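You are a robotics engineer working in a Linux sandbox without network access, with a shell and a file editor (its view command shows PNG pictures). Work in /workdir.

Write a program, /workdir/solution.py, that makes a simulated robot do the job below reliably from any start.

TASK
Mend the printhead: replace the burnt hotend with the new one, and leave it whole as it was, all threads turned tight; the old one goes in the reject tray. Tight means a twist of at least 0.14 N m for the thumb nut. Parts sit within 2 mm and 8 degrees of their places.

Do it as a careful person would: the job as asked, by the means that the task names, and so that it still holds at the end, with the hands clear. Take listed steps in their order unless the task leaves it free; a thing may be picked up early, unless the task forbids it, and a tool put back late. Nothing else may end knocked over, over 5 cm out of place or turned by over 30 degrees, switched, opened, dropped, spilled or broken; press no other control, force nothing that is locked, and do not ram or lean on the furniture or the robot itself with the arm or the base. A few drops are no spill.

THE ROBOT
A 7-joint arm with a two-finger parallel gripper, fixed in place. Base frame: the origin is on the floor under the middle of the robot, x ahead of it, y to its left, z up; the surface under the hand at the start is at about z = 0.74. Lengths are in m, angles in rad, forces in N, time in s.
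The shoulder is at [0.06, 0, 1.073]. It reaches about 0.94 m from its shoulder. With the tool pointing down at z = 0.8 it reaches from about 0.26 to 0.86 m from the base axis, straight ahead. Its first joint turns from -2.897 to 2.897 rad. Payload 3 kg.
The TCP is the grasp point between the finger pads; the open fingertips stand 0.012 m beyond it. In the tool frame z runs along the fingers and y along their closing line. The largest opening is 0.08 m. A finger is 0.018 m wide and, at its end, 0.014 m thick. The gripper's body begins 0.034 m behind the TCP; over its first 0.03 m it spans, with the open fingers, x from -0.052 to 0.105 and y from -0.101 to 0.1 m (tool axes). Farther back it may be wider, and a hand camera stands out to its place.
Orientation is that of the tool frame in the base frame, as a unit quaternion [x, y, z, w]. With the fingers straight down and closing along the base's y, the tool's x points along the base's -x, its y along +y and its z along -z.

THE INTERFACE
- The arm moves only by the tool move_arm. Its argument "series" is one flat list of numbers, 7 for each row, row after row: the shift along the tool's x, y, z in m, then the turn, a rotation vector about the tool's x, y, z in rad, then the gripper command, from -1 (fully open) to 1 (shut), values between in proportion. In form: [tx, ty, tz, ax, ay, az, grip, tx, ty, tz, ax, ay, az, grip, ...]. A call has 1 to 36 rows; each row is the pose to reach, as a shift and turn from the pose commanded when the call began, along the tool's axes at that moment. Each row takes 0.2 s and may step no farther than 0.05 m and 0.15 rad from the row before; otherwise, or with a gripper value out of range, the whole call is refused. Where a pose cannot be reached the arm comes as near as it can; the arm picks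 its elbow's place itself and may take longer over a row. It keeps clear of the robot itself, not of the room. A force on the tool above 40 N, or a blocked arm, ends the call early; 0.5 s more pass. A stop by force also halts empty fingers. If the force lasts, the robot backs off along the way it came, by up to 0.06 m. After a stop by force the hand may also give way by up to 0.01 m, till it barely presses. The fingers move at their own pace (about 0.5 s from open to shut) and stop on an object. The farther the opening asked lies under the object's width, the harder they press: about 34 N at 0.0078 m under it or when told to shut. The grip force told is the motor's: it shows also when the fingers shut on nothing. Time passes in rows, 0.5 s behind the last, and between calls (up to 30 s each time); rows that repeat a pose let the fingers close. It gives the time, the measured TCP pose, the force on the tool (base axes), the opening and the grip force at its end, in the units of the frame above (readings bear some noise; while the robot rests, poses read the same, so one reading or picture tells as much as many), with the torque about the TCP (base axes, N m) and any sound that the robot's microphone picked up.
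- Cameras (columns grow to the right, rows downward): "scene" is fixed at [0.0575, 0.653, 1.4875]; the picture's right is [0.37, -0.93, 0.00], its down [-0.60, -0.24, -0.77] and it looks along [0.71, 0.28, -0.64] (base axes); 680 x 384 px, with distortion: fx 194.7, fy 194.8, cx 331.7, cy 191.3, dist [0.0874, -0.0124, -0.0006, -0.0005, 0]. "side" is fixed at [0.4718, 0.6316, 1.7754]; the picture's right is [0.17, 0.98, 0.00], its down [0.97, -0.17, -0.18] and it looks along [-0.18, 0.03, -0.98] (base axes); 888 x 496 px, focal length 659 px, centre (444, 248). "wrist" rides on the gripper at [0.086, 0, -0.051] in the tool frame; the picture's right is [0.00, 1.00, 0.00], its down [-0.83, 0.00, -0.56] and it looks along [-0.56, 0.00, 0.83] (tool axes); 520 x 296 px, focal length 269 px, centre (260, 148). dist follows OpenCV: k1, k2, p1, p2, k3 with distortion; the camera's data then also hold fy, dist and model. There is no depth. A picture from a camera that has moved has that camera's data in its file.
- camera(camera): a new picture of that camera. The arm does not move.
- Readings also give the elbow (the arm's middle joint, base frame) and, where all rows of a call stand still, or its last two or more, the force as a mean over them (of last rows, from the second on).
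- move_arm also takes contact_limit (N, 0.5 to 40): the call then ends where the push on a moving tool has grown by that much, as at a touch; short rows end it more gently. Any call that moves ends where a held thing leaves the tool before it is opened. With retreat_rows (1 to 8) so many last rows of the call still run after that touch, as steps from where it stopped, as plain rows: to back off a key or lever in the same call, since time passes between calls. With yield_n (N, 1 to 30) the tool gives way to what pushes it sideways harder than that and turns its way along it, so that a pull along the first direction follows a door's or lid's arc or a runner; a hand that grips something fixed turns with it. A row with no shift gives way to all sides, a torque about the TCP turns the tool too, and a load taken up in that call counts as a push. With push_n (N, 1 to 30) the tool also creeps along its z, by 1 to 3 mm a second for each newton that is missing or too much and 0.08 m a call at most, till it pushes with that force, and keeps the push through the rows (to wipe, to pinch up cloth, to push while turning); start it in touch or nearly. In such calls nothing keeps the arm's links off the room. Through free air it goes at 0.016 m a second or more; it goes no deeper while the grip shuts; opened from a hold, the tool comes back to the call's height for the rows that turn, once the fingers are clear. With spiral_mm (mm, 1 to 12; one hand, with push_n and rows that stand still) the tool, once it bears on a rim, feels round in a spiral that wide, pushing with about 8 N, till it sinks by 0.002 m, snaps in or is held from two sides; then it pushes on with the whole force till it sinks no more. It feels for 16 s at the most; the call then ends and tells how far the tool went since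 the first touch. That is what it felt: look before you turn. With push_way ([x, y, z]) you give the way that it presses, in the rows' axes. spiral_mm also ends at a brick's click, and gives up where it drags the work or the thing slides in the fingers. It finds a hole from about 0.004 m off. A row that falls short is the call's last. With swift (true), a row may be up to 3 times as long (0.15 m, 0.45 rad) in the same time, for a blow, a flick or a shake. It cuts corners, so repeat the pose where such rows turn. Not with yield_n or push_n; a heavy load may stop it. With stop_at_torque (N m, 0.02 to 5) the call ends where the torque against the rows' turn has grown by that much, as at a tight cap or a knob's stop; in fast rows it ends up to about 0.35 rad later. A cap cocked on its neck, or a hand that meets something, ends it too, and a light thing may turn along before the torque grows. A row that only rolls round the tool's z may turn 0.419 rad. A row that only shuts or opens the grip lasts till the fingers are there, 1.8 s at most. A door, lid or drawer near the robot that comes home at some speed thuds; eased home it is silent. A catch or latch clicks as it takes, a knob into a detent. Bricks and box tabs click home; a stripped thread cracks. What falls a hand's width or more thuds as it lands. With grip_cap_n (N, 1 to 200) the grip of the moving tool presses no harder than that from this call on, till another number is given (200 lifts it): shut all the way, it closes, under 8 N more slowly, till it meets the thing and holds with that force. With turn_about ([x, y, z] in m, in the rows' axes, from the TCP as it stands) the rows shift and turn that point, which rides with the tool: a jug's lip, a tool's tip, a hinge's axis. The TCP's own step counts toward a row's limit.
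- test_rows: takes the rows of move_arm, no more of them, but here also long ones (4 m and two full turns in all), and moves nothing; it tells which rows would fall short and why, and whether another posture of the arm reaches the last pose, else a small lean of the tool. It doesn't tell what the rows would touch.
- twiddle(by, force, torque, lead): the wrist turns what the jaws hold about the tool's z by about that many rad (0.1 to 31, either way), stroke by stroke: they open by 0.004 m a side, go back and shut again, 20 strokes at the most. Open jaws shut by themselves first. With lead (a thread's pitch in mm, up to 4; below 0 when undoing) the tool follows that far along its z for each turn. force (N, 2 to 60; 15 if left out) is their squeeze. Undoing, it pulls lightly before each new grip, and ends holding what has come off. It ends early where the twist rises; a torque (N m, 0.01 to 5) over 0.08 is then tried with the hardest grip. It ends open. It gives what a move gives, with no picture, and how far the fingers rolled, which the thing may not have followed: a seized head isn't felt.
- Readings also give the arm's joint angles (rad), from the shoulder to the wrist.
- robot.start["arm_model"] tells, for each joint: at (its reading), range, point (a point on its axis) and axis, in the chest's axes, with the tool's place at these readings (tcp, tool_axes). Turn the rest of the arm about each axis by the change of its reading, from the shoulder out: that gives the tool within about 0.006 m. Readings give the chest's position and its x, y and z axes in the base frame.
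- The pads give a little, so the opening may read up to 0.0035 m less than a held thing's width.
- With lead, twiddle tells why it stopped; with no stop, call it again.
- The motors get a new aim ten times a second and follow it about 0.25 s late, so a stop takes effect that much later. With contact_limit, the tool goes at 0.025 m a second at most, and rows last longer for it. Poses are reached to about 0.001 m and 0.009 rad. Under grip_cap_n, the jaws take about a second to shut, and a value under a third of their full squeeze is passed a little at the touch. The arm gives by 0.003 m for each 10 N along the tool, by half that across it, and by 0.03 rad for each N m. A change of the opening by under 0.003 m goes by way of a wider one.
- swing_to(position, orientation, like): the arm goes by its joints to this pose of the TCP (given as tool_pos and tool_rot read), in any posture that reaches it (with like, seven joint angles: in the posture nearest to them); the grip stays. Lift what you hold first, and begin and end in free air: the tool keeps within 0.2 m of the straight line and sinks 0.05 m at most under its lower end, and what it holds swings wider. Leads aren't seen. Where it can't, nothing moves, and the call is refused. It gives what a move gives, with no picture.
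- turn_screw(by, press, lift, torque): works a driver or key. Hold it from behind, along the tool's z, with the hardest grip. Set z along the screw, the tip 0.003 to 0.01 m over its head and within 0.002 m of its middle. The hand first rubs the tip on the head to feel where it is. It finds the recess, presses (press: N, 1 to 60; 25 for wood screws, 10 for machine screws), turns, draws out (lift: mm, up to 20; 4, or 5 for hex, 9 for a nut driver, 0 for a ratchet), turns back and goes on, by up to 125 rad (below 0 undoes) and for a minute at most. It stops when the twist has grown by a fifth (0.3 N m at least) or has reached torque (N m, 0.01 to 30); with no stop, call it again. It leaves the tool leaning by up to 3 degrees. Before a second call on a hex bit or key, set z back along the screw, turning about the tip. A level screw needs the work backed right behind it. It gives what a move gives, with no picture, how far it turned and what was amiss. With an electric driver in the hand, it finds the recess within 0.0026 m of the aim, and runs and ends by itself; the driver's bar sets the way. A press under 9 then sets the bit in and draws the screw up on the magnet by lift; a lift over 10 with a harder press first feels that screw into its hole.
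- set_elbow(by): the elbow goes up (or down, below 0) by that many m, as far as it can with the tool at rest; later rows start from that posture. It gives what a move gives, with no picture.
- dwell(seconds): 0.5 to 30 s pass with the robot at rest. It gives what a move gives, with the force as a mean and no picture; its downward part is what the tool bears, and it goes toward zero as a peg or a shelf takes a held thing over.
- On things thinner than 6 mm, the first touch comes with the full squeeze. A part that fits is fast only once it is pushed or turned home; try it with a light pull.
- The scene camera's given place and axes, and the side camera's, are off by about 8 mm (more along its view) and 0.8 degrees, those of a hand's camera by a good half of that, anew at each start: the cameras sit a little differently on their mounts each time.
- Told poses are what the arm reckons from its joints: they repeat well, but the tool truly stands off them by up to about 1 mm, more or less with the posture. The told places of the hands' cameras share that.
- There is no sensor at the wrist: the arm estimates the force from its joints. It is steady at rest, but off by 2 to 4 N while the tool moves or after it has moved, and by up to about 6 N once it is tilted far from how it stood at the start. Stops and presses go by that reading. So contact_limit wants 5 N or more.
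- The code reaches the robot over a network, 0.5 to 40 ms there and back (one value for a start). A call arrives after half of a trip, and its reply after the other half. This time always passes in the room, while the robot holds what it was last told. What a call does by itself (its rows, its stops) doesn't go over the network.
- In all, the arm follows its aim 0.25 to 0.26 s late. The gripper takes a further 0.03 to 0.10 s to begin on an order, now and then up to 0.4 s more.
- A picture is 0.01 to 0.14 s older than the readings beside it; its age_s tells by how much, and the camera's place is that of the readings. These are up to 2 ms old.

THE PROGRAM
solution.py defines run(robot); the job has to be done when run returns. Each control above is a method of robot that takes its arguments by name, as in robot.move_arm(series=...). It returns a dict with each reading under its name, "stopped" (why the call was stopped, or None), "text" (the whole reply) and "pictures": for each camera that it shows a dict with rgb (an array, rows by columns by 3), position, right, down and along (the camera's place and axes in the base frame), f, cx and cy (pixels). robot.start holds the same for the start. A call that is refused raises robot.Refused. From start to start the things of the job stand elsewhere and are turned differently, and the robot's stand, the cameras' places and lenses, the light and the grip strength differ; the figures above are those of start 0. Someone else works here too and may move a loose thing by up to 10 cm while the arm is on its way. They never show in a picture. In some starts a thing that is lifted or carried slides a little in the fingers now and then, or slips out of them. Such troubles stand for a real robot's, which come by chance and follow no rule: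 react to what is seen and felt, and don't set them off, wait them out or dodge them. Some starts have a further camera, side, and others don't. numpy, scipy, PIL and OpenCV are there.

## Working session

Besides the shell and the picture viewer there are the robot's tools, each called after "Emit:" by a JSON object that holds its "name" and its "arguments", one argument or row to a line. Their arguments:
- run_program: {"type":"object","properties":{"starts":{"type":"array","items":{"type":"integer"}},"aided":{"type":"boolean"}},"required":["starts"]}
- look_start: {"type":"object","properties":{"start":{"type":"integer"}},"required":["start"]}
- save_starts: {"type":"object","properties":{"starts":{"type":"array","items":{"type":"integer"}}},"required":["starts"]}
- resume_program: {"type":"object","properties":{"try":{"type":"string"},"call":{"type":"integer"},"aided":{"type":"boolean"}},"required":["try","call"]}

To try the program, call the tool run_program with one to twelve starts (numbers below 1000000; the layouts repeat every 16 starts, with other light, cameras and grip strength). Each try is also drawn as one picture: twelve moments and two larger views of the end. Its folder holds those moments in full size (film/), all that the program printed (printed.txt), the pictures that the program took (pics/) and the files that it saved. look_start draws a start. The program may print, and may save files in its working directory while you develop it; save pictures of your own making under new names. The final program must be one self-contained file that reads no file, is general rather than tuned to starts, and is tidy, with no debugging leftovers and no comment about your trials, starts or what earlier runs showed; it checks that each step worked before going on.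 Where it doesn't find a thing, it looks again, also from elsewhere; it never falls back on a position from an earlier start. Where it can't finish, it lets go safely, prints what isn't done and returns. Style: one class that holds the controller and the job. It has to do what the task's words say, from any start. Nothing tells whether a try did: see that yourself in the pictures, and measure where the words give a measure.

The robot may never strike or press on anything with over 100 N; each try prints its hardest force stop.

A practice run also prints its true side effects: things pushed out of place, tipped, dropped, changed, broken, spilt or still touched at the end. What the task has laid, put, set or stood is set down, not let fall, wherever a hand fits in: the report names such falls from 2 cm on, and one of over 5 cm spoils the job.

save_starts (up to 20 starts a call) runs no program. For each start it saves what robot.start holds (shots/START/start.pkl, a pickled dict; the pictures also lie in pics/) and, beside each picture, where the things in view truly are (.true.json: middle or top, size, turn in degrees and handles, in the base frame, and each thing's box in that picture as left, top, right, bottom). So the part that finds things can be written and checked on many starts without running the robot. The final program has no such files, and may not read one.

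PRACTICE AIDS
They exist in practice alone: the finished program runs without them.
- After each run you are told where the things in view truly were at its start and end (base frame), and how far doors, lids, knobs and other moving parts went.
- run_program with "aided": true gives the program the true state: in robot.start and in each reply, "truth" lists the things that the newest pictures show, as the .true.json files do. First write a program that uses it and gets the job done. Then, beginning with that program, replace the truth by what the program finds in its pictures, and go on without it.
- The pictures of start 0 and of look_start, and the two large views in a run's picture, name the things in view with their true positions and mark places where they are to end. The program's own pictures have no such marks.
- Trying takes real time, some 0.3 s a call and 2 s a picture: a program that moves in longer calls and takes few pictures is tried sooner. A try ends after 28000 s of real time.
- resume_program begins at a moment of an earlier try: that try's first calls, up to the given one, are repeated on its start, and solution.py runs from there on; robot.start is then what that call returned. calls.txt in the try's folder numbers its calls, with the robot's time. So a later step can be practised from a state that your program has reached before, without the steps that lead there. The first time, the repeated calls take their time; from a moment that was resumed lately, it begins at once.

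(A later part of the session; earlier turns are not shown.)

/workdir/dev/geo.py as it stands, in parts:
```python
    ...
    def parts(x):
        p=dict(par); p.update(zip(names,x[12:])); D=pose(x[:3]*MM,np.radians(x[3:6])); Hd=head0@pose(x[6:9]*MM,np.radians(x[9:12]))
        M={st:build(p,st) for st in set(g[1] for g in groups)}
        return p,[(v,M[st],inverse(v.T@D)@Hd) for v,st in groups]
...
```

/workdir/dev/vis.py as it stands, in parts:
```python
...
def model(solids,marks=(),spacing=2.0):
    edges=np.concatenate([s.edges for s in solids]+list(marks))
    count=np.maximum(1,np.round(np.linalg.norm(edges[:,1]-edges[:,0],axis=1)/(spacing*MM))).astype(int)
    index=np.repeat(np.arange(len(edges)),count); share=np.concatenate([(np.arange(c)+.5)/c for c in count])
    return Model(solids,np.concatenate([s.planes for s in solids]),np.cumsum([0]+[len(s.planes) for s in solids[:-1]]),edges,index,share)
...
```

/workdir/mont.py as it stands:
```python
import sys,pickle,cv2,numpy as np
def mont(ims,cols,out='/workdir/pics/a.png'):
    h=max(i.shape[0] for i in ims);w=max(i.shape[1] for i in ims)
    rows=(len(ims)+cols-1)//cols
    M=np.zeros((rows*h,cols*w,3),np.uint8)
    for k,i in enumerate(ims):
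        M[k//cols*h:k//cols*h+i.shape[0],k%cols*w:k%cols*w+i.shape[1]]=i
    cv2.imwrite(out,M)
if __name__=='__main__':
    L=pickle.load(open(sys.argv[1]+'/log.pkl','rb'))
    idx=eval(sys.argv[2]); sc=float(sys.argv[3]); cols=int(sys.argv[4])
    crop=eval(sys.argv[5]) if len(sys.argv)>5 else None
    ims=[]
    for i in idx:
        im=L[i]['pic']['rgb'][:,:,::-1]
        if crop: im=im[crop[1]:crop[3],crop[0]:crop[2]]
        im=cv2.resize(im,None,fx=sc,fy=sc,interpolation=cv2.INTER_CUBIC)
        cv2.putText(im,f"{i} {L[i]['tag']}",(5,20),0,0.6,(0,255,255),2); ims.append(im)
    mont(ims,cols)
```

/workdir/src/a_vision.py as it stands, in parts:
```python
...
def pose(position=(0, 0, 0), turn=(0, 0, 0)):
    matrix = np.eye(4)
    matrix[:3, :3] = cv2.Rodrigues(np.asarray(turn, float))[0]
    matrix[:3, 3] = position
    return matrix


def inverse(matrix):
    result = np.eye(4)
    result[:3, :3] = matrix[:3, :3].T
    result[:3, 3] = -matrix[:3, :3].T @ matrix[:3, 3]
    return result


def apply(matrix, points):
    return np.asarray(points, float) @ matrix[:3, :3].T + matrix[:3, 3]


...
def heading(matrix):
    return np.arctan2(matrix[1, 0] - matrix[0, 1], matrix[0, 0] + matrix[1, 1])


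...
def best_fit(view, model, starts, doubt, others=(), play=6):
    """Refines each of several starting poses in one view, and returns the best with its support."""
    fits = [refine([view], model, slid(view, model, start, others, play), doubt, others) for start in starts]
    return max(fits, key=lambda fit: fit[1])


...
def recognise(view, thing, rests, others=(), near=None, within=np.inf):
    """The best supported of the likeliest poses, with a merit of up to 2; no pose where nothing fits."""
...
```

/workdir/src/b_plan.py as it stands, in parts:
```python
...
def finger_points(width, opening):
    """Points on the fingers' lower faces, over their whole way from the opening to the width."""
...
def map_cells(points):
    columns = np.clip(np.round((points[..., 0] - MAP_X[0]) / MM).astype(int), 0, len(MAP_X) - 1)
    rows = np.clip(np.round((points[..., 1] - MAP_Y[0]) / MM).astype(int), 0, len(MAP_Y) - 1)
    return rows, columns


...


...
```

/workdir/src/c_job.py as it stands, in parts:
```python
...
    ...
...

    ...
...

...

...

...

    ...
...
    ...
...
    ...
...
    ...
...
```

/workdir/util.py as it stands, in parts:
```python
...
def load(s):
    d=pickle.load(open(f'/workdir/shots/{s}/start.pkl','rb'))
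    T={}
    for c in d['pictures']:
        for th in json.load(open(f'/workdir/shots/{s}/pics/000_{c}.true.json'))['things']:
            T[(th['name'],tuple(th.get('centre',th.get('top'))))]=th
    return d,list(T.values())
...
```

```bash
    return np.maximum(~bare * 0.028, np.minimum(2 * MM * behind.cumsum(0), 0.28)).astype(np.float32)


def add_things(bench, head, things):
    heights = np.zeros_like(bench)
    solids = [apply(inverse(head) @ placed, solid.corners) for model, placed in things for solid in model.solids]
    for corners in sorted(solids, key=lambda corners: corners[:, 2].max()):
        hull = cv2.convexHull(np.stack(map_cells(corners)[::-1], 1).astype(np.int32))
        cv2.fillConvexPoly(heights, hull, float(corners[:, 2].max()))
    heights = np.maximum(heights, bench)
    return Record(back=inverse(head), exact=heights, tight=cv2.dilate(heights, disc(1)),
                  wide=cv2.dilate(heights, disc(5)))


def gap(ground, heights, tool, points):
    """The least height of the tool's points above one of the ground's maps."""
    local = apply(ground.back @ tool, points)
    return (local[:, 2] - heights[map_cells(local)]).min()


# ---------------------------------------------------------------- the parts and the ways to hold them

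THREAD_PITCH = 0.8 * MM
THREAD_LENGTH = 4.9 * MM
TIGHT = 0.28


def turns(axis, count, whole=2 * np.pi):
    return [pose(turn=np.eye(3)[axis] * whole * k / count) for k in range(count)]


def pinch(centre, axis, width, depths, flat=True, cost=0.0):
    """A way to grip, in mm: where, the closing line, and how far beyond that point the fingertips may go."""
    return Record(centre=np.multiply(centre, MM), axis=np.asarray(axis, float), width=width * MM,
                  depths=np.multiply(depths, MM), flat=flat, cost=cost)


def round_pinches(centre, axis, width, depths, cost=0.0):
    return [pinch(centre, turn[:3, 0], width, depths, False, cost) for turn in turns(axis, 24, np.pi)]


def make_part(name, model, colour, seat, grip, width, squeeze, entry, pinches, lies, twins,
              across=np.pi / 2, short=0.0, shallower=0.0, spins=1):
    """A part of the head, in mm.

    grip is where the fingertips go on it, and across the hand's yaw there; in the head they stay
    shallower by so much. It meets its guides entry above its seat, and is let go short above it.
    lies are the ways that it may lie, and twins the turns that leave its shape the same.
    """
    tool = pose(np.multiply(grip, MM) + [0, 0, TIP], (0, 0, across)) @ DOWN
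    return Record(name=name, model=model, colour=colour, seat=pose(np.multiply(seat, MM)), grip=tool,
                  width=width * MM, squeeze=squeeze, entry=entry * MM, short=short * MM,
                  shallower=shallower * MM, pinches=pinches, lies=lies, twins=twins, spins=turns(2, spins),
                  placed=None, seated=False, sure=False)


def make_parts():
    x, y, z = np.eye(3)
    nuts = [make_part(name, NUT, BLACK, (*stud, 46.4), (0, 0, 16.8), 21.4, 20, 10.6,
                      round_pinches((0, 0, 23), 2, 21.4, (6, 3)),
                      [np.eye(4), pose(turn=103 * DEG * x), pose(turn=np.pi * x)], turns(2, 12),
                      short=THREAD_LENGTH / MM, spins=12)
            for name, stud in zip(("front thumb nut", "rear thumb nut"), STUDS)]
    cowl = make_part("cowl", COWL, TEAL, (0, 0, 42), (0, 0, 5.3), 52.8, 20, 15,
                     [pinch((0, offset, 9.5), x, 52.8, (4, 0), cost=abs(offset) / 10) for offset in (0, 5, -5)],
                     turns(0, 2), turns(2, 2))
    fan = make_part("fan", FAN, BLACK, (0, -7, 47.3), (0, 0, 2.5), 39.6, 18, 6.7,
                    [pinch((0, 0, 5), axis, width, (2.5, 0)) for axis, width in ((x, 39.6), (y, 39.6), (z, 10))],
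                    turns(0, 2), turns(2, 4))
    clamp = make_part("clamp", CLAMP, ORANGE, (0, 21, 37), (0, 0, 8), 11.8, 18, 10.4,
                      [pinch((0, 0, 6.5), axis, width, (3, 0)) for axis, width in ((x, 43.8), (y, 11.8), (z, 13))],
                      turns(0, 4), turns(2, 2), across=0.0, short=2.8, shallower=2.4)
    holds = [pinch((0, -0.9, 0), y, 62.2, (6, 4), cost=0.6)]
    holds += [pinch((0, -21.5, 0), axis, width, (4, 2, 0), cost=0.4) for axis, width in ((x, 20), (z, 15.6))]
    for offset in (-5, 3):
        holds += round_pinches((0, offset, 0), 1, 22, (4, 2.5), abs(offset + 5) / 20)
    burnt, new = (make_part(name, model, colour, (0, 0, 36), (0, -5, -3.2), 22, 25, 6, holds,
                            turns(1, 6, np.pi), turns(1, 2))
                  for name, model, colour in (("burnt hotend", BURNT_HOTEND, BLACK), ("new hotend", NEW_HOTEND, RED)))
    return nuts, cowl, fan, clamp, burnt, new


def rests_of(model, lies, floors, count=24):
    """The model in each of its lies, at several yaws, with its lowest point on each floor."""
    turned = [spin @ lie for lie in lies for spin in turns(2, count)]
    return [raised(rest, floor - apply(rest, model.corners)[:, 2].min()) for floor in floors for rest in turned]


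def usual_grasps(part):
    """The grips in which the part can go into the head or come out of it."""
    lift = part.shallower if part.seated else 0.0
    grips = [spin @ raised(part.grip, lift) @ flip for spin in part.spins for flip in (np.eye(4), HALF_TURN)]
    return [Record(tool=part.placed @ grip, in_hand=inverse(grip), width=part.width, cost=0.0, usual=True)
            for grip in grips]


def other_grasps(part):
    """Any grips on the part where it lies; flat faces are taken to turn square to the pads."""
    grasps = []
    for hold in part.pinches:
        centre, axis = apply(part.placed, hold.centre), part.placed[:3, :3] @ hold.axis
        if abs(axis[2]) > (0.5 if hold.flat else 0.27):
            continue
        level = unit(axis * [1, 1, 0]) if hold.flat else axis
        squared = pose(centre, np.cross(axis, level)) @ pose(-centre) @ part.placed
        for sign, pitch, (rank, depth) in product(SIDES, (-20, -10, 0, 12, 24, 36, 45), enumerate(hold.depths)):
            tool = pose(centre)
            along = unit(level * level[2] - [0, 0, 1])
            tool[:3, :3] = np.c_[np.cross(sign * level, along), sign * level, along]
            tool = backed(tool @ pose(turn=(0, pitch * DEG, 0)), TIP - depth)
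            grasps.append(Record(tool=tool, in_hand=inverse(tool) @ squared, width=hold.width, usual=False,
                                 cost=hold.cost + 0.4 * rank + 1.5 * lean_of(tool)))
    return grasps


TILTS = grid(np.arange(-15, 16, 5), np.arange(-20, 46, 5)) * DEG
UPWARDS = np.array([tool_pose([0, 0, 0, 0, *tilt])[2, :3] for tilt in TILTS])


def stance_costs(part, grasp):
    """For each tilt of the hand, how badly it suits to set the part down upright; endless where it can't."""
    bottom = (apply(grasp.in_hand, part.model.corners) @ UPWARDS.T).min(0)
    fingers = (finger_points(grasp.width, grasp.width + 0.01) @ UPWARDS.T).min(0)
    clear = (fingers > bottom + 1.5 * MM) & ((HAND @ UPWARDS.T).min(0) > bottom + 5 * MM)
    upright = np.max([UPWARDS @ (grasp.in_hand @ twin)[:3, 2] for twin in part.twins], axis=0)
    return np.where(clear, 6 * np.arccos(np.clip(upright, -1, 1)) + np.linalg.norm(TILTS, axis=1), np.inf)


def opening_for(width):
    return min(width + 0.011, WIDEST)
E
cat > src/c_job.py <<'E'


# ---------------------------------------------------------------- the controller and the job

class PrintheadRepair:
    """Drives the robot through the repair. A step that goes wrong raises RuntimeError."""

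    def __init__(self, robot):
        self.robot = robot
        self.reading = robot.start
        self.state = tool_state(self.measured())
        self.jaws = WIDEST
        self.held = None
        self.grasp = None
        self.failed_grasps = []
        self.correction = np.eye(4)
        self.head = None
        self.bench = np.zeros((len(MAP_Y), len(MAP_X)), np.float32)
        self.nuts, self.cowl, self.fan, self.clamp, self.burnt, self.new = make_parts()
        self.parts = [*self.nuts, self.cowl, self.fan, self.clamp, self.burnt, self.new]
        self.tray = Record(name="reject tray", model=TRAY, colour=RED, placed=None)
        self.board = Record(name="hotend rest", model=BOARD, colour=WOOD, placed=None)

    # ---- the job

    def run(self):
        covers = [*self.nuts, self.cowl, self.fan, self.clamp]
        steps = [("survey the bench", self.survey, ())]
        steps += [(f"take off the {part.name}", self.take_off, (part,)) for part in covers]
        steps += [("put the burnt hotend in the reject tray", self.discard, (self.burnt,))]
        steps += [(f"fit the {part.name}", self.fit, (part,)) for part in [self.new, *covers[::-1]]]
        steps += [("check the reject tray", self.discard, (self.burnt,))]
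        while steps and self.attempt(*steps[0]):
            steps.pop(0)
        if steps:
            print("Not done:", "; ".join(name for name, _, _ in steps))
        elif self.held is None:
            print("The printhead is mended.")
        if self.held is not None:
            self.attempt(f"set down the {self.held.name}", self.let_go_safely, ())
        self.attempt("withdraw", self.withdraw, ())

    def attempt(self, name, step, arguments):
        for _ in range(6):
            try:
                step(*arguments)
                return True
            except (RuntimeError, self.robot.Refused) as trouble:
                print(f"Trying to {name}: {trouble}")
                self.sync()
        return False

    def take_off(self, part):
        if self.held is None and not part.seated:
            self.locate(part)
            if distance(part.placed, self.head) > 0.09:
                return
        if self.held is None:
            self.pick(part, self.plan_grasp(part))
        self.set_down(part, self.free_spots(part))

    def discard(self, part):
        if self.held is None:
            self.find_tray()
            if not part.seated and self.lies_in_tray(part):
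                return
            self.pick(part, self.plan_grasp(part))
        self.set_down(part, [(0.0, apply(self.tray.placed, (0, 0, 4 * MM)))], self.check_tray)
        if not self.lies_in_tray(part):
            raise RuntimeError("it is not seen in the tray")

    def fit(self, part):
        if not part.seated:
            self.fetch(part)
        if not part.seated:
            self.insert(part)
        if part in self.nuts:
            self.tighten(part)
        else:
            self.press_home(part)

    def let_go_safely(self):
        if self.held is not None:
            self.set_down(self.held, self.free_spots(self.held))

    def withdraw(self):
        if self.held is None:
            self.move(raised(self.tool(), max(0.0, BENCH + 0.22 - self.state[2])))

    # ---- moving

    def measured(self):
        return pose(self.reading["tool_pos"], Rotation.from_quat(self.reading["tool_rot"]).as_rotvec())

    def tool(self):
        return tool_pose(self.state)

    def sync(self):
        self.state = tool_state(self.measured())

    def send(self, states, **options):
        """Runs the states as rows, and tells whether a touch ended them."""
        while states:
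            chunk, states = states[:36], states[36:]
            steps = [inverse(self.tool()) @ tool_pose(state) for state in chunk]
            if any(angle_between(step, np.eye(4)) > 2.9 for step in steps):
                count = next(k for k, step in enumerate(steps) if angle_between(step, np.eye(4)) > 2.9)
                chunk, states, steps = chunk[:count], chunk[count:] + states, steps[:count]
            series = [float(value) for step in steps for value in (
                *step[:3, 3], *Rotation.from_matrix(step[:3, :3]).as_rotvec(), 1 - 2 * self.jaws / WIDEST)]
            self.reading = self.robot.move_arm(series=series, **options)
            stopped = self.reading["stopped"]
            if stopped and "row's line" in stopped:
                way = unit(chunk[-1][:3] - self.state[:3])
                self.state[:3] += way * (way @ (self.measured()[:3, 3] - self.state[:3]))
            else:
                self.state = tool_state(self.measured()) if stopped else chunk[-1].copy()
            self.check_hold()
            if "out of reach" in self.reading["text"]:
                raise RuntimeError("a pose is out of reach")
            if stopped and "row's line" not in stopped:
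                raise RuntimeError(stopped)
            if stopped:
                return True
        return False

    def check_hold(self):
        if self.held is not None and self.reading["stopped"] and "row's line" not in self.reading["stopped"]:
            self.reading = {**self.robot.dwell(seconds=1.0), "stopped": None}
        if self.held is not None and self.reading["width"] < self.grasp.gripped - 0.006:
            part, self.held = self.held, None
            part.placed = self.measured() @ self.grasp.in_hand
            part.sure = False
            raise RuntimeError(f"the {part.name} slipped out of the fingers")

    def move(self, *targets, step=0.04, **options):
        """Goes through the poses on straight lines, pausing for a row at each."""
        states, last = [], self.state
        for target in map(tool_state, targets):
            change = target - last
            count = int(np.ceil(max(np.linalg.norm(change[:3]) / step,
                                    (abs(change[3]) + np.linalg.norm(change[4:])) / 0.14, 1e-9)))
            states += [last + change * k / count for k in range(1, count + 1)] + [target]
            last = target
        return self.send(states, **options)

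    def feel(self, target, step=1.5 * MM):
        """Moves slowly towards the pose, and tells whether the tool touched something on the way."""
        return self.move(target, step=step, contact_limit=6.0)

    def roll(self, yaw):
        count = max(1, int(np.ceil(abs(yaw - self.state[3]) / 0.41)))
        self.send([np.r_[self.state[:3], value, 0, 0] for value in np.linspace(self.state[3], yaw, count + 1)[1:]])

    def aim(self, target, tolerance=0.3 * MM):
        """Comes down on the pose again, with the error taken out, until the arm reads close to it."""
        for _ in range(4):
            if distance(self.measured(), target) < tolerance and angle_between(self.measured(), target) < 0.006:
                break
            self.sync()
            self.move(backed(target, 4 * MM), target, step=2 * MM)
        self.state = tool_state(target)

    def open(self, width):
        self.held = None
        self.jaws = min(width, WIDEST)
        self.send([self.state.copy()], grip_cap_n=200)

    def shut(self, force):
        self.jaws = 0.0
        self.send([self.state.copy()], grip_cap_n=force)
        return self.reading["width"]

    def travel(self, target):
        """Goes to the pose, rising first as far as it takes to pass over everything on the way."""
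        self.sync()
        ground = self.ground()
        points = np.r_[HAND, finger_points(0.0, self.reading["width"])]
        if self.held is not None:
            points = np.r_[points, apply(self.grasp.in_hand, self.held.model.points[::3])]
        start, end = self.state, tool_state(target)
        count = int(np.linalg.norm(end[:3] - start[:3]) / 0.01 + abs(end[3] - start[3]) / 0.1) + 2
        path = np.linspace(start, end, count)
        heights = np.maximum(ground.wide, 0.025)
        needed = np.array([state[2] + 0.008 - gap(ground, heights, tool_pose(state), points) for state in path])
        ways = [target]
        if (needed > path[:, 2]).any():
            level = max(needed.max(), min(start[2], end[2]))
            ways = [raised(self.tool(), max(0.0, level - start[2])), raised(target, max(0.0, level - end[2])), target]
        self.move(*ways, step=0.04 if self.held is None else 0.025)

    # ---- what is where

    def things(self, without=None):
        listed = [(thing.model, thing.placed) for thing in (*self.parts, self.tray, self.board)
                  if thing.placed is not None and thing is not without and thing is not self.held
                  and getattr(thing, "sure", True)]
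        return [(NEST, self.head), *listed]

    def ground(self, without=None):
        return add_things(self.bench, self.head, self.things(without))

    def assembly(self, parts=None):
        parts = [part for part in self.parts if part.seated] if parts is None else parts
        return build(NEST.solids + [moved(solid, part.seat) for part in parts for solid in part.model.solids], 2.0)

    def place_head(self, head):
        self.head = head
        for part in self.parts:
            if part.seated:
                part.placed = head @ part.seat

    def picture(self):
        picture = self.robot.camera(camera="wrist")["pictures"]["wrist"]
        tool, half = self.measured(), self.reading["width"] / 2
        fingers = [(FINGER, tool @ flip @ pose((0, half, 0))) for flip in (np.eye(4), HALF_TURN)]
        return make_view(picture, self.correction, fingers)

    def look(self, target, reach, yaw, pitch=0.0, unlike=None, without=None):
        """A picture of the point from that far, from the free side nearest to the yaw."""
        ground, things = self.ground(), self.things(without)
        points = np.r_[HAND, finger_points(0.0, WIDEST)]
        outward = unit((target - SHOULDER) * [1, 1, 0])
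        options = []
        for change, lean, extra in product(np.arange(-12, 12) * 15 * DEG, (0, 12, 24, 36), (0, 0.05)):
            tool = pose(turn=np.cross(outward, (0, 0, 1)) * lean * DEG) @ tool_pose([0, 0, 0, yaw + change, 0, pitch])
            tool = shifted(tool, target - apply(tool, CAMERA + SIGHT * (reach + extra)))
            eye = apply(tool, CAMERA)
            cost = abs(change) + lean / 15 + extra * 20
            if unlike is not None:
                cost += 9 * max(0.0, unit(eye - target) @ unit(unlike.pose[:3, 3] - target) - 0.8)
            options.append((cost, tool, eye))
        around = target + grid(*[(-0.012, 0.012)] * 2, [0.004])
        best = (np.inf, None)
        for cost, tool, eye in sorted(options, key=lambda option: option[0]):
            if cost < best[0] and reachable(tool, 0.705) and gap(ground, ground.wide, tool, points) > 0.012:
                if without is not None:
                    cost += 3 * np.mean(np.any([hidden(*thing, around, eye) for thing in things], axis=0))
                best = min(best, (cost, tool), key=lambda option: option[0])
        if best[1] is None:
            raise RuntimeError("there is no room for a look")
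        if self.held is None and self.jaws < 0.03:
            self.open(0.03)
        self.travel(best[1])
        return self.picture()

    def facing(self):
        """The yaw at which the camera looks at the head from its front."""
        return heading(self.head) + np.pi / 2

    def overviews(self):
        for x, y, reach, pitch in ((-0.13, -0.08, 0.40, 0.25), (0.13, -0.08, 0.40, 0.25),
                                   (0.14, 0.03, 0.36, 0.0), (-0.14, 0.03, 0.36, 0.0)):
            yield self.look(apply(self.head, (x, y, 0)), reach, self.facing(), pitch)

    def survey(self):
        for part in self.parts:
            part.seated = part.sure = part is not self.new
        first = self.find_head()
        views = [first, *self.overviews()]
        middle = apply(self.head, (0, 0, 0.045))
        close = [self.look(middle, 0.18, self.facing() + turn) for turn in (0.0, -1.3, 1.3, 2.6)]
        self.calibrate([first, *close])
        self.touch_head()
        self.calibrate([first, *close])
        views = [corrected(view, self.correction) for view in views + close[:1]]
        floor = self.head[2, 3]
        for thing, rests in ((self.tray, rests_of(TRAY, turns(2, 18, np.pi), [floor - 3 * MM], 1)),
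                             (self.new, rests_of(NEW_HOTEND, [np.eye(4)], [floor + 2 * MM])),
                             (self.board, rests_of(BOARD, [np.eye(4)], [floor], 60))):
            found = [recognise(view, thing, rests, self.things(thing), self.head[:3, 3], 0.4) for view in views[1:5]]
            merit, placed = max(found, key=lambda result: result[0])
            thing.placed = placed if merit > 0.75 else None
        known = self.things() + ([] if self.new.placed is None else [(NEW_HOTEND, self.new.placed)])
        self.bench = chart_bench(views, self.head, known)
        self.locate(self.new)

    def find_head(self):
        """Looks where the fixed camera sees the cowl's colour, and then all along the bench."""
        scene = make_view(self.robot.camera(camera="scene")["pictures"]["scene"], np.eye(4))
        _, _, sizes, pixels = cv2.connectedComponentsWithStats((scene.labels == TEAL).astype(np.uint8))
        hints = [at_height(scene, pixels[k], BENCH + 0.05) - SHOULDER for k in np.argsort(-sizes[1:, 4]) + 1]
        bearings = [np.arctan2(y, x) for x, y, _ in hints if 0.35 < np.hypot(x, y) < 0.9 and x > 0][:2]
        whole = Record(model=self.assembly(), colour=TEAL)
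        for bearing in bearings + [value * DEG for value in (60, 30, 0, -30, -60)]:
            start = bearing_of(self.tool())
            sweep = np.linspace(start, bearing, int(abs(bearing - start) / 0.6) + 2)[1:]
            self.move(*[tool_pose([SHOULDER[0] + 0.55 * np.cos(a), 0.55 * np.sin(a), BENCH + 0.3, a, 0, 0])
                        for a in sweep])
            view = self.picture()
            merit, placed = recognise(view, whole, rests_of(whole.model, [np.eye(4)], [BENCH], 36))
            if merit > 1.15:
                ways = [placed, placed @ HALF_TURN @ pose((0, 1.5 * MM, 0))]
                placed, _ = best_fit(view, whole.model, ways, (5, 5, 5, 0.1, 0.1, 4), play=3)
                self.place_head(pose((*placed[:2, 3], BENCH), (0, 0, heading(placed))))
                return view
        raise RuntimeError("the printhead is not in sight")

    def calibrate(self, views):
        """Fits the camera's place on the hand, and the head's place on the bench, to views from several sides."""
        model = self.assembly()
        views = [corrected(view, self.correction) for view in views]
        starts = [raised(self.head, height) for height in (-0.009, 0.0, 0.009)]
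        seen = [best_fit(view, model, starts, (3, 3, 4, 0.5, 0.5, 2), play=24)[0] for view in views]
        corners = grid((-0.05, 0.05), (-0.05, 0.05), (0, 0.07))

        def scene(step):
            head = nudged(self.head, (*step[6:8], 0, 0, 0, step[8]))
            return [(corrected(view, nudged(self.correction, step[:6])), model, head, ()) for view in views]

        def misses(step):
            errors = [project(moved_view, apply(head, corners)) - project(view, apply(placed, corners))
                      for (moved_view, _, head, _), view, placed in zip(scene(step), views, seen)]
            return np.r_[np.ravel(errors), step / (5, 5, 8, 0.5, 0.5, 0.5, 10, 10, 5)]

        rough = least_squares(misses, np.zeros(9), loss="soft_l1").x
        fine, support = adjust(lambda step: scene(rough + step), (2, 2, 2, 0.3, 0.3, 0.3, 2, 2, 1), (3, 2, 1.5))
        if support < 0.5:
            raise RuntimeError("the views of the printhead do not agree")
        head = scene(rough + fine)[0][2]
        self.correction = nudged(self.correction, (rough + fine)[:6])
        self.place_head(head)

    def touch_top(self, part, clearance):
        """Presses lightly on the part with the shut fingers; returns how much higher it is than expected."""
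        top = part.model.corners[:, 2].max()
        grasp = self.choose(usual_grasps(part), part, in_head=True)
        tool = grasp.tool.copy()
        tool[2, 3] = part.placed[2, 3] + top + TIP
        self.travel(raised(tool, clearance + 0.01))
        self.open(0.0)
        self.move(raised(tool, clearance))
        touched = self.feel(raised(tool, -clearance))
        excess = self.measured()[2, 3] - tool[2, 3] if touched else -np.inf
        self.move(raised(self.tool(), clearance + 0.005), step=0.01)
        return excess

    def touch_head(self):
        excess = self.touch_top(self.cowl, 0.015)
        if not np.isfinite(excess):
            raise RuntimeError("the cowl was not felt")
        self.place_head(raised(self.head, excess))

    def check_tray(self, view):
        others = self.things(self.tray)
        placed, _ = best_fit(view, TRAY, [self.tray.placed], (2, 2, 0.3, 0.1, 0.1, 2), others, 3)
        inside = silhouettes(view, [(TRAY, placed)]) & ~silhouettes(view, [*others, *view.fingers], 3)
        if inside.sum() < 500 or np.mean(view.labels[inside] == RED) < 0.88:
            self.find_tray()
            raise RuntimeError("the tray has been moved")

    def find_tray(self):
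        rests = rests_of(TRAY, turns(2, 18, np.pi), [self.head[2, 3] - 3 * MM], 1)
        for view in self.views_for(self.tray, (0.3, 0.4)):
            merit, placed = recognise(view, self.tray, rests, self.things(self.tray), self.head[:3, 3], 0.45)
            if merit > 1.0:
                self.tray.placed = placed
                return
        raise RuntimeError("the reject tray is not in sight")

    def lies_in_tray(self, part):
        if not self.confirm(part, self.look(part.placed[:3, 3], 0.2, self.state[3], without=part)):
            self.locate(part)
        x, y, z = apply(inverse(self.tray.placed) @ part.placed, part.model.middle)
        return abs(x) < 0.05 and abs(y) < 0.033 and z < 0.02

    def views_for(self, thing, reaches):
        """Pictures of where the thing was last, and then of the whole bench."""
        if thing.placed is not None:
            target = apply(thing.placed, thing.model.middle)
            target[2] = min(target[2], self.head[2, 3] + 0.03)
            for reach in reaches:
                yield self.look(target, reach, self.facing(), without=thing)
        yield from self.overviews()
        for x, y in ((-0.3, 0.0), (-0.25, -0.2), (0.0, -0.25), (0.25, -0.2), (0.3, 0.0)):
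            yield self.look(apply(self.head, (x, y, 0)), 0.4, self.facing())

    def locate(self, part):
        """Searches for the part, and measures its pose from two sides."""
        part.sure = False
        before = self.head if part.placed is None else part.placed
        others = self.things(part)
        rests = rests_of(part.model, part.lies, [self.head[2, 3]])
        for count, view in enumerate(self.views_for(part, (0.22, 0.34))):
            _, placed = recognise(view, part, rests, others, before[:3, 3], 0.16 if count < 2 else 0.45)
            if placed is not None:
                placed = self.measure(part, placed, others)
            if placed is not None:
                twins = [placed @ twin for twin in part.twins]
                part.placed = min(twins, key=lambda twin: angle_between(twin, before) - 9 * twin[2, 2])
                part.sure = True
                return
        raise RuntimeError(f"the {part.name} is not in sight")

    def measure(self, part, placed, others):
        model, views, sightings = part.model, [], []
        middle = apply(placed, model.middle)
        for _ in range(2):
            view = self.look(middle, 0.16, self.state[3], unlike=views[0] if views else None, without=part)
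            floor = apply(placed, model.corners)[:, 2].min()
            _, seen = recognise(view, part, rests_of(model, part.lies, [floor]), others, middle, 0.06)
            if seen is None:
                return None
            views.append(view)
            sightings.append(seen)
        middle = crossing(views, [apply(seen, model.middle) for seen in sightings])
        fits = []
        for seen, lie in product(sightings, part.lies):
            start = shifted(seen @ lie, middle - apply(seen @ lie, model.middle))
            placed, support = refine(views, model, start, (3, 3, 3, 10, 10, 10), others, (6, 4, 3, 2, 1.5))
            colours = np.mean([agreement(view, part, placed, others) for view in views])
            fits.append((support + 0.5 * colours + 0.02 * placed[2, 2], support, placed))
        _, support, placed = max(fits, key=lambda fit: fit[0])
        return placed if support > 0.45 else None

    def confirm(self, part, view):
        """Whether the view shows the part about where it should be; if so, its pose is brought up to date."""
        others = self.things(part)
        placed, support = best_fit(view, part.model, [part.placed], (2, 2, 0.2, 0.5, 0.5, 3), others)
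        part.sure = support > 0.45 and agreement(view, part, placed, others) > 0.25
        if part.sure:
            part.placed = placed
        return part.sure

    def inspect(self, part):
        """Measures how the part sits in the fingers, and returns the picture."""
        view = self.picture()
        tool = self.measured()
        placed, support = refine([view], part.model, tool @ self.grasp.in_hand, (1, 0.2, 0.4, 0.3, 2, 0.3),
                                 reaches=(4, 3, 2, 1.5), axes=tool @ pose((0, 0, 8 * MM)))
        if support > 0.4:
            self.grasp.in_hand = inverse(tool) @ placed
        view.fingers.append((part.model, tool @ self.grasp.in_hand))
        return view

    # ---- picking up and setting down

    def choose(self, options, part, in_head=False):
        """The cheapest of the options whose tool pose is in reach and has room, on the way in too."""
        ground = self.ground(part)
        best = (np.inf, None)
        for option in sorted(options, key=lambda option: option.cost):
            tool, cost = option.tool, option.cost
            if cost >= best[0] or lean_of(tool) > 48 * DEG or not reachable(tool, 0.72 if in_head else 0.712):
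                continue
            way = [backed(tool, length) for length in (0, 0.015, 0.04, 0.08)]
            room = min(gap(ground, ground.wide, stage, HAND) for stage in way)
            if room < 2 * MM and not in_head:
                continue
            if not in_head:
                fingers = finger_points(option.width, opening_for(option.width))
                if min(gap(ground, ground.tight, stage, fingers) for stage in way) < 0.7 * MM:
                    continue
                cost += 0.7 * (gap(ground, ground.wide, tool, fingers) < 0)
            cost += 100 * max(0.0, 0.01 - room) + 0.05 * abs(tool_state(tool)[3] - self.facing_near(tool))
            cost += sum(1.5 for failed in self.failed_grasps
                        if distance(tool, failed) < 0.006 and angle_between(tool, failed) < 0.25)
            if cost < best[0]:
                best = (cost, option)
        return best[1]

    def facing_near(self, tool):
        return bearing_of(tool)

    def plan_grasp(self, part):
        """A grip that suits the head if there is one, or else one that lets the part be set down better."""
        if part.seated:
            return self.choose(usual_grasps(part), part, in_head=True)
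        seat = self.head @ part.seat
        usual = [grasp for grasp in usual_grasps(part) if lean_of(grasp.tool) < 14 * DEG and any(
            reachable(seat @ spin @ inverse(grasp.in_hand), 0.72) for spin in part.spins)]
        grasp = self.choose(usual, part)
        if grasp is None or sum(distance(grasp.tool, failed) < 0.006 for failed in self.failed_grasps) > 1:
            others = [other for other in other_grasps(part) if reachable(other.tool)]
            for other in others:
                other.cost += stance_costs(part, other).min()
            grasp = self.choose(others, part) or grasp
        if grasp is None:
            raise RuntimeError(f"the fingers have no room at the {part.name}")
        return grasp

    def fetch(self, part):
        """Gets the part into a grip that suits the head, setting it down upright in between if need be."""
        for _ in range(5):
            if self.held is None:
                if not part.sure:
                    self.locate(part)
                seat = self.head @ part.seat
                if np.linalg.norm((part.placed - seat)[:2, 3]) < 1.5 * MM and part.placed[2, 2] > 0.995 and (
                        part.placed[2, 3] - seat[2, 3] < part.short + 1.5 * MM):
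                    part.seated, part.placed = True, seat
                    return
                self.pick(part, self.plan_grasp(part))
            if self.grasp.usual:
                return
            self.set_down(part, self.free_spots(part))
        raise RuntimeError(f"the {part.name} does not come to lie upright")

    def pick(self, part, grasp):
        if part.seated and part in self.nuts:
            self.unscrew(part, grasp)
        else:
            self.take_hold(part, grasp)
        if self.move(raised(self.tool(), part.entry + 4 * MM), step=3 * MM, contact_limit=20.0):
            raise RuntimeError(f"the {part.name} is caught")
        part.seated = False
        self.inspect(part)

    def take_hold(self, part, grasp):
        self.travel(backed(grasp.tool, 0.03 if part.seated else 0.08))
        self.open(opening_for(grasp.width))
        if not part.seated:
            before = part.placed
            if not self.confirm(part, self.picture()):
                raise RuntimeError(f"the {part.name} is not where it was")
            if part in self.nuts:
                part.placed = shifted(before, part.placed[:3, 3] - before[:3, 3])
            grasp.tool = part.placed @ inverse(before) @ grasp.tool
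            self.move(backed(grasp.tool, 0.03))
        self.failed_grasps.append(grasp.tool)
        self.sync()
        if self.feel(backed(grasp.tool, 6 * MM), 2.5 * MM):
            self.back_out(part, "the fingers met something on the way in")
        self.aim(backed(grasp.tool, 6 * MM), 0.5 * MM)
        if self.feel(grasp.tool) and distance(self.measured(), grasp.tool) > 1.5 * MM:
            self.back_out(part, "the fingers met something on the way in")
        grasp.gripped = self.shut(part.squeeze)
        if abs(grasp.gripped + 1 * MM - grasp.width) > (3 * MM if grasp.usual else 6 * MM):
            self.open(opening_for(grasp.width))
            self.back_out(part, f"the fingers missed the {part.name}")
        self.failed_grasps.pop()
        error = apply(inverse(grasp.tool), self.measured()[:3, 3])
        grasp.in_hand = shifted(grasp.in_hand, -error * [1, 0, 1])
        self.held, self.grasp = part, grasp

    def back_out(self, part, reason):
        part.sure = part.seated
        self.move(backed(self.tool(), 0.04), step=0.01)
        raise RuntimeError(reason)

    def free_spots(self, part):
        """Places on the bare bench with room for the part, each with its cost."""
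        ground = self.ground(part)
        room = cv2.distanceTransform((ground.exact < 0.5 * MM).astype(np.uint8), cv2.DIST_L2, 5) * MM
        spots = grid(np.arange(-0.27, 0.28, 0.015), np.arange(-0.28, 0.0, 0.015), [0.0])
        radius = np.linalg.norm((part.model.corners - part.model.middle)[:, :2], axis=1).max()
        spare = room[map_cells(spots)] - max(radius + 0.012, 0.035)
        places = apply(self.head, spots)
        costs = 8 * np.hypot(1.3 * spots[:, 0], spots[:, 1]) + 50 * np.maximum(0.0, 0.015 - spare)
        if part is not self.new and self.new.sure and not self.new.seated:
            costs += 30 * np.maximum(0.0, radius + 0.08 - np.linalg.norm(places - self.new.placed[:3, 3], axis=1))
        return [(costs[k], places[k]) for k in np.argsort(costs) if spare[k] > 0][:120]

    def plan_placing(self, part, spots):
        grasp, options = self.grasp, []
        costs = stance_costs(part, grasp)
        for k, turn in product(np.argsort(costs)[:3], np.arange(12) * 30 * DEG):
            tool = tool_pose([0, 0, 0, self.facing() + turn, *TILTS[k]])
            placed = tool @ grasp.in_hand
            foot = np.r_[apply(placed, part.model.middle)[:2], apply(placed, part.model.corners)[:, 2].min()]
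            twist = min(angle_between(placed @ spin, self.head) for spin in part.spins)
            options += [Record(tool=shifted(tool, spot - foot), width=grasp.width, cost=costs[k] + cost + 0.2 * twist)
                        for cost, spot in spots]
        option = self.choose(options, part)
        if option is None:
            raise RuntimeError(f"there is no room to set down the {part.name}")
        return option.tool

    def set_down(self, part, spots, check=None):
        tool = self.plan_placing(part, spots)
        placed = tool @ self.grasp.in_hand
        self.travel(raised(tool, 0.034))
        view = self.inspect(part)
        if check is not None:
            check(view)
        lowest = [apply(matrix, part.model.corners)[:, 2].min() for matrix in (placed, tool @ self.grasp.in_hand)]
        tool = raised(tool, lowest[0] - lowest[1])
        touched = self.feel(raised(tool, 6 * MM), 2.5 * MM)
        if touched and check is None:
            cv2.circle(self.bench, tuple(map(int, map_cells(apply(inverse(self.head), placed[:3, 3]))[::-1])),
                       25, 0.028, -1)
        if touched:
            self.move(raised(tool, 0.04), step=0.01)
            raise RuntimeError(f"something is in the way under the {part.name}")
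        self.feel(raised(tool, -4 * MM))
        self.release(part)
        part.sure = self.grasp.usual

    def release(self, part):
        part.placed = self.measured() @ self.grasp.in_hand
        self.move(raised(self.tool(), 0.2 * MM))
        self.open(opening_for(self.grasp.width))
        self.move(backed(self.tool(), 0.025), step=0.008)

    # ---- building up

    def insert(self, part):
        """Lowers the part onto its guides, and tries a little to each side while it does not go on."""
        seats = [self.head @ part.seat @ spin for spin in part.spins]
        options = [Record(tool=seat @ inverse(self.grasp.in_hand), seat=seat, cost=0.0) for seat in seats]
        seat = self.choose(options, part, in_head=True).seat
        hover = part.entry + 3 * MM
        self.travel(raised(seat @ inverse(self.grasp.in_hand), hover + 4 * MM))
        for x, y in ((0, 0), (0, 0.7), (0, -0.7), (0.7, 0), (-0.7, 0), (0, 1.4), (0, -1.4), (1.3, 0), (-1.3, 0)):
            view = self.inspect(part)
            head, _ = refine([view], self.assembly(), self.head, (0.4, 0.4, 0.01, 0.01, 0.01, 0.1), reaches=(3, 2, 1.5))
            tool = head @ pose((x * MM, y * MM, 0)) @ inverse(self.head) @ seat @ inverse(self.grasp.in_hand)
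            self.aim(raised(tool, hover))
            self.feel(raised(tool, part.short - (0 if part.shallower else 2 * MM)))
            if self.measured()[2, 3] - tool[2, 3] < part.short + 1.5 * MM:
                self.release(part)
                part.seated, part.placed = True, self.head @ part.seat
                return
            self.move(raised(self.tool(), hover + tool[2, 3] - self.measured()[2, 3]), step=3 * MM)
        self.grasp.usual = False
        raise RuntimeError(f"the {part.name} does not go into its place")

    def press_home(self, part):
        excess = self.touch_top(part, 6 * MM)
        seat = part.placed
        seen = self.confirm(part, self.look(apply(seat, part.model.middle), 0.15, self.facing()))
        if abs(excess) > 1.3 * MM or not seen or distance(part.placed, seat) > 1.5 * MM:
            part.seated = part.sure = False
            raise RuntimeError(f"the {part.name} does not sit in its place")
        part.placed = seat

    # ---- the thumb nuts

    def stroke_range(self, tool):
        """The longest range of yaws through which the hand can turn about this pose."""
        ground = self.ground()
        yaws = bearing_of(tool) - np.linspace(WRIST_ROLL[1] - 0.15, WRIST_ROLL[0] + 0.15, 41)
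        free = [gap(ground, ground.wide, tool_pose([*tool[:3, 3], yaw, 0, 0]), HAND) > 2 * MM for yaw in yaws]
        runs, _ = ndimage.label(free)
        if not runs.any():
            raise RuntimeError("the hand has no room to turn")
        longest = yaws[runs == np.bincount(runs[runs > 0]).argmax()]
        return longest[0], longest[-1]

    def straddle(self, nut, rise, yaw):
        """Puts the open fingers round the nut, which stands so much above its seat."""
        tool = tool_pose([*(self.head @ nut.seat @ nut.grip)[:3, 3] + (0, 0, rise), yaw, 0, 0])
        self.travel(raised(tool, 0.025))
        self.open(opening_for(nut.width) + 2 * MM)
        self.sync()
        if self.feel(raised(tool, 2 * MM), 2.5 * MM):
            self.back_out(nut, "the fingers met something on the way in")
        self.aim(tool, 0.4 * MM)

    def stroke(self, nut, yaw, force):
        """Grips the nut and turns it to the yaw; returns by how much that raises it."""
        if abs(self.shut(force) + 1 * MM - nut.width) > 3 * MM:
            self.open(opening_for(nut.width))
            nut.seated = False
            self.back_out(nut, f"the {nut.name} is not between the fingers")
        rise = (yaw - self.state[3]) * THREAD_PITCH / (2 * np.pi)
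        self.roll(yaw)
        return rise

    def wind_back(self, nut, yaw, rise):
        self.open(opening_for(nut.width) + 2 * MM)
        self.move(raised(self.tool(), rise))
        self.roll(yaw)

    def nut_rise(self, nut):
        """How far the nut is seen above its seat."""
        seat = self.head @ nut.seat
        view = self.look(apply(seat, (0, 0, 0.02)), 0.13, self.facing(), without=nut)
        head, _ = refine([view], self.assembly([self.cowl]), self.head, (0.4, 0.4, 0.01, 0.01, 0.01, 0.1),
                         [(other.model, other.placed) for other in self.nuts if other.seated], (3, 2, 1.5))
        fits = [refine([view], NUT, raised(head @ nut.seat, rise * MM), (0.2, 0.2, 2, 0.1, 0.1, 0.1),
                       self.things(nut), (3, 2, 1.5)) for rise in range(0, 11, 2)]
        placed, support = max(fits, key=lambda fit: fit[1])
        if support < 0.4:
            nut.seated = nut.sure = False
            raise RuntimeError(f"the {nut.name} is not seen on its stud")
        nut.placed = raised(seat, placed[2, 3] - seat[2, 3])
        return placed[2, 3] - seat[2, 3]

    def unscrew(self, nut, grasp):
        """Turns the nut stroke by stroke until a light pull finds it free, and keeps hold of it."""
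        rise = max(0.0, self.nut_rise(nut))
        first, last = self.stroke_range(grasp.tool)
        self.straddle(nut, rise, first)
        for count in range(int(70 / (last - first)) + 1):
            gain = self.stroke(nut, last, 200 if count == 0 else nut.squeeze)
            gain = min(gain, max(0.0, THREAD_LENGTH - rise))
            rise += gain
            if rise >= THREAD_LENGTH - 0.01 * MM:
                tool = self.tool()
                if not self.feel(raised(tool, 5 * MM)):
                    grasp.gripped = self.reading["width"]
                    grasp.in_hand = shifted(grasp.in_hand, (0, 0, -gain))
                    self.held, self.grasp = nut, grasp
                    return
                self.move(tool, step=2 * MM)
            self.wind_back(nut, first, gain)
        self.back_out(nut, f"the {nut.name} does not come off")

    def tighten(self, nut):
        """Runs the nut down with a light grip, then twists it tight and sees that it is all the way down."""
        first, last = self.stroke_range(self.head @ nut.seat @ nut.grip)
        tight = False
        for _ in range(7):
            rise = self.nut_rise(nut)
            if tight and rise < 0.8 * MM:
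                return
            if tight:
                break
            if rise > 1.0 * MM:
                self.straddle(nut, rise, last)
                while rise > 0.6 * MM:
                    turn = min(last - first, (rise - 0.3 * MM) * 2 * np.pi / THREAD_PITCH)
                    gain = self.stroke(nut, last - turn, 16)
                    self.wind_back(nut, last if rise + gain > 0.6 * MM else self.state[3], gain)
                    rise += gain
            else:
                self.straddle(nut, max(rise, 0.0), (first + last) / 2)
                self.reading = self.robot.twiddle(by=8.0, force=20.0, torque=TIGHT, lead=THREAD_PITCH / MM)
                tight = "rose to the torque asked for" in self.reading["text"]
                self.jaws = self.reading["width"]
                self.sync()
            self.move(raised(self.tool(), 0.025), step=0.008)
        self.pick(nut, self.plan_grasp(nut))
        raise RuntimeError(f"the {nut.name} did not run down its thread")


def run(robot):
    PrintheadRepair(robot).run()
E
cat > dev/rec.py <<'E'


# ======== development recorder (not part of the final program) ========
import pickle as _pickle, traceback as _tb, time as _time, zlib as _zlib
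_out=[None]
def _p(*a):
    if _out[0] is None: _out[0]=open('trace.txt','w')
    print(*a,file=_out[0],flush=True)
def _f(v):
    if isinstance(v,np.ndarray) and v.shape==(4,4):
        H=_job[0].head if _job[0] is not None and _job[0].head is not None else np.eye(4); L=inverse(H)@v
        if L[2,2]<-0.6: return 'tool(%s yaw %.1f lean %.1f)'%((L[:3,3]*1000).round(1).tolist(),np.degrees(heading(L@DOWN)),np.degrees(lean_of(L)))
        return 'pose(%s zxy %s)'%((L[:3,3]*1000).round(1).tolist(),Rotation.from_matrix(L[:3,:3]).as_euler('ZXY',degrees=True).round(1).tolist())
    if isinstance(v,Record):
        if hasattr(v,'name'): return v.name
        if hasattr(v,'tool'): return 'G(%s w%.1f c%.2f %s)'%(_f(v.tool),getattr(v,'width',0)*1000,v.cost,getattr(v,'usual',''))
        return '.'
    if isinstance(v,(float,np.floating)): return '%.4g'%v
    if isinstance(v,tuple): return '('+', '.join(map(_f,v))+')'
    if isinstance(v,np.ndarray) and v.size<10: return str(v.round(4).tolist())
    if isinstance(v,(list,np.ndarray)): return '[%d]'%len(v)
    return str(v)[:40]
_job=[None]; _depth=[0]; _n=[0,0]
def _wrap(fn,name,pre,args=True):
    def w(*a,**k):
        s=', '.join(_f(x) for x in a if x is not _job[0]) if args else ''
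        if pre: _p('  '*_depth[0]+f'> {name}({s}) call {_n[0]}')
        _depth[0]+=1
        try: r=fn(*a,**k)
        except Exception as e:
            _p('  '*(_depth[0]-1)+f'! {name}: {e}'); raise
        finally: _depth[0]-=1
        if not pre or r is not None:
            extra=''
            if name in('feel','aim'):
                e=inverse(_job[0].head)[:3,:3]@(_job[0].measured()-a[1])[:3,3]*1000
                extra=f' err {e.round(2).tolist()} {np.degrees(angle_between(_job[0].measured(),a[1])):.2f} F {_job[0].reading["contact_force"]}'
            if name=='inspect':
                L=_job[0].grasp.in_hand; extra=f' in_hand {(L[:3,3]*1000).round(2).tolist()} {(Rotation.from_matrix(L[:3,:3]@DOWN[:3,:3]).as_euler("xyz",degrees=True)).round(1).tolist()}'
            _p('  '*_depth[0]+f'{name}({s if not pre else ""}) = {_f(r)}{extra}'+(f' pic {_n[1]-1}' if name in('look','inspect','confirm') else ''))
        return r
    return w
def _trace():
    for n in 'survey take_off discard fit fetch pick take_hold set_down insert press_home unscrew tighten locate measure touch_top calibrate find_tray nut_rise find_head withdraw'.split():
        if hasattr(PrintheadRepair,n): setattr(PrintheadRepair,n,_wrap(getattr(PrintheadRepair,n),n,True))
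    for n in 'feel aim shut look plan_grasp plan_placing confirm inspect stroke_range lies_in_tray'.split():
        if hasattr(PrintheadRepair,n): setattr(PrintheadRepair,n,_wrap(getattr(PrintheadRepair,n),n,False))
    g=globals(); r0=g['refine']; g['agreement']=_wrap(g['agreement'],'agreement',False,False); rec=g['recognise']; bf=g['best_fit']; rt=_wrap(r0,'refine',False,False)
    def quiet(fn):
        def w(*a,**k):
            old=g['refine'],g['best_fit']; g['refine'],g['best_fit']=r0,bf
            try: return fn(*a,**k)
            finally: g['refine'],g['best_fit']=old
        return w
    g['recognise']=_wrap(quiet(rec),'recognise',False); g['best_fit']=_wrap(quiet(bf),'best_fit',False,False); g['refine']=rt
class _Rec:
    def __init__(s,r): s._r=r; s.Refused=r.Refused; s.start=r.start; s.log=[('start',{},r.start)]
    def __getattr__(s,n):
        def f(**k):
            try: o=getattr(s._r,n)(**k)
            except s.Refused as e: s.log.append((n,k,str(e))); raise
            s.log.append((n,k,o)); _n[0]+=1; _n[1]+=n=='camera'
            known=('time','tool_pos','tool_rot','contact_force','moment','width','gripper_force','joint','elbow','chest','stops so','mean force')
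            x=[l for l in o['text'].split('\n') if l and not l.startswith(known) and "row's line" not in l]
            if x and n!='camera': _p('  '*_depth[0]+f'# {n} call {_n[0]} t {o.get("time")} w {o.get("width")} {x}')
            return o
        return f
def run(robot):
    _trace(); r=_Rec(robot); _job[0]=PrintheadRepair(r)
    try: _job[0].run()
    except Exception: print(_tb.format_exc()); _p(_tb.format_exc())
    finally:
        _p('end time',_job[0].reading.get('time'),'head',_job[0].head[:3,3] if _job[0].head is not None else None,'corr',(_job[0].correction[:3,3]*1000).round(1))
        if not getattr(robot,'replay',False): _pickle.dump(r.log,open('log.pkl','wb'))
E
cat > build.sh <<'E'
#!/bin/bash
cd /workdir
cat src/a_vision.py src/b_plan.py src/c_job.py > final.py
if [ "$1" = final ]; then cp final.py solution.py; else cat final.py dev/rec.py > solution.py; fi
python3 -c "import solution"
E
chmod +x build.sh; ./build.sh; python3 -m pyflakes final.py 2>&1 | head
```

```text
python3.13: No module named pyflakes
```

```bash
cd /workdir && cat > dev/t5.py <<'E'
import sys,pickle,time; sys.path[:0]=['/workdir']
from solution import *
import solution as S
from mont import mont
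def logs(s): return pickle.load(open(f'/workdir/runs/013_start{s}/log.pkl','rb'))
class Fake(PrintheadRepair):
    def __init__(s,L):
        s.L=L; r=Record(start=L[0]['read']); super().__init__(r); s.q=[]
    def view(s,e):
        s.reading=e['read']; s.robot.camera=lambda camera: dict(pictures=dict(wrist=e['pic'])); return s.picture()
    def tagged(s,t): return [e for e in s.L if e['tag']==t]
    def find_head(s):
        v=s.view(s.tagged('map')[0]); whole=Record(model=s.assembly(),colour=TEAL)
        merit,placed=recognise(v,whole,rests_of(whole.model,[np.eye(4)],[BENCH],36))
        placed,_=best_fit(v,whole.model,[placed,placed@HALF_TURN@pose((0,1.5*MM,0))],(5,5,5,.1,.1,4),play=3)
        s.place_head(pose((*placed[:2,3],BENCH),(0,0,heading(placed)))); s.merit=merit
        m=s.tagged('map')+s.tagged('first')*3; s.q=m[:4]+s.tagged('cal')[-4:]+(s.tagged('hot')*9)
        return v
    def look(s,*a,**k):
        e=s.q.pop(0); return s.view(e)
    def touch_head(s): pass
ims=[]; out={}
for st in map(int,sys.argv[1:]):
    L=logs(st); j=Fake(L); S._job[0]=j; t0=time.time()
    try: j.survey()
    except RuntimeError as e: print(st,'FAIL',e); continue
    t=[t for t in L[-2]['truth'] if t['name']=='new hotend'][0]
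    print(st,'merit %.2f'%j.merit,S._f(j.new.placed),'err',(1000*(apply(j.new.placed,j.new.model.middle)-t['centre'])).round(1),'tilt',t['tilt'],round(time.time()-t0,1),j.tray.placed is not None,j.board.placed is not None)
    for p in j.parts[:-1]: p.seated=False; p.placed=None
    out[st]=(j.head,j.bench,j.new.placed,j.tray.placed,j.board.placed)
    t0=time.time()
    try:
        g=j.plan_grasp(j.new); print('    ',S._f(g),'in',S._f(j.head@inverse(j.new.placed)@g.tool),round(time.time()-t0,1))
        j.grasp=g; j.held=j.new; T=j.plan_placing(j.new,j.free_spots(j.new)); print('    ',S._f(T),S._f(T@g.in_hand),round(time.time()-t0,1)); j.held=None
    except RuntimeError as e: print('    ',e); g=None
    H=j.ground().exact; im=cv2.applyColorMap((np.sqrt(np.clip(H/0.15,0,1))*255).astype(np.uint8),cv2.COLORMAP_JET)
    if g:
        r,c=map_cells(apply(inverse(j.head)@g.tool,np.r_[HAND[:300],finger_points(g.width,opening_for(g.width))])); im[r,c]=255
    im=cv2.resize(im[::-1],None,fx=.55,fy=.55,interpolation=cv2.INTER_AREA); cv2.putText(im,str(st),(5,20),0,.7,(255,255,255),2); ims.append(im)
pickle.dump(out,open('/workdir/dev/t5.pkl','wb'))
mont(ims,4)
E
python3 dev/t5.py 0 2 3 4 5 6 8 10 11 12 13 15
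```

```text
0 merit 1.64 pose([-153.5, -50.8, 11.0] zxy [105.3, 0.7, 23.3]) err [ 0.3  0.6 -0. ] tilt 21 20.4 True True
     G(tool([-153.0, -49.2, 17.5] yaw 105.3 lean 12.0) w62.2 c1.22 False) in tool([-1.3, -0.8, 6.6] yaw -0.2 lean 11.3) 0.1
     tool([-16.0, -115.6, 17.6] yaw 30.0 lean 10.0) pose([-15.5, -114.2, 11.0] zxy [30.0, 0.0, 1.3]) 0.1Traceback (most recent call last):
  File "/workdir/dev/t5.py", line 25, in <module>
    try: j.survey()
         ~~~~~~~~^^
  File "/workdir/solution.py", line 1000, in survey
    self.locate(self.new)
    ~~~~~~~~~~~^^^^^^^^^^
  File "/workdir/solution.py", line 1108, in locate
    for count, view in enumerate(self.views_for(part, (0.22, 0.34))):
                       ~~~~~~~~~^^^^^^^^^^^^^^^^^^^^^^^^^^^^^^^^^^^^
  File "/workdir/solution.py", line 1097, in views_for
    yield self.look(target, reach, self.facing(), without=thing)
          ~~~~~~~~~^^^^^^^^^^^^^^^^^^^^^^^^^^^^^^^^^^^^^^^^^^^^^
  File "/workdir/dev/t5.py", line 20, in look
    e=s.q.pop(0); return s.view(e)
IndexError: pop from empty list
```

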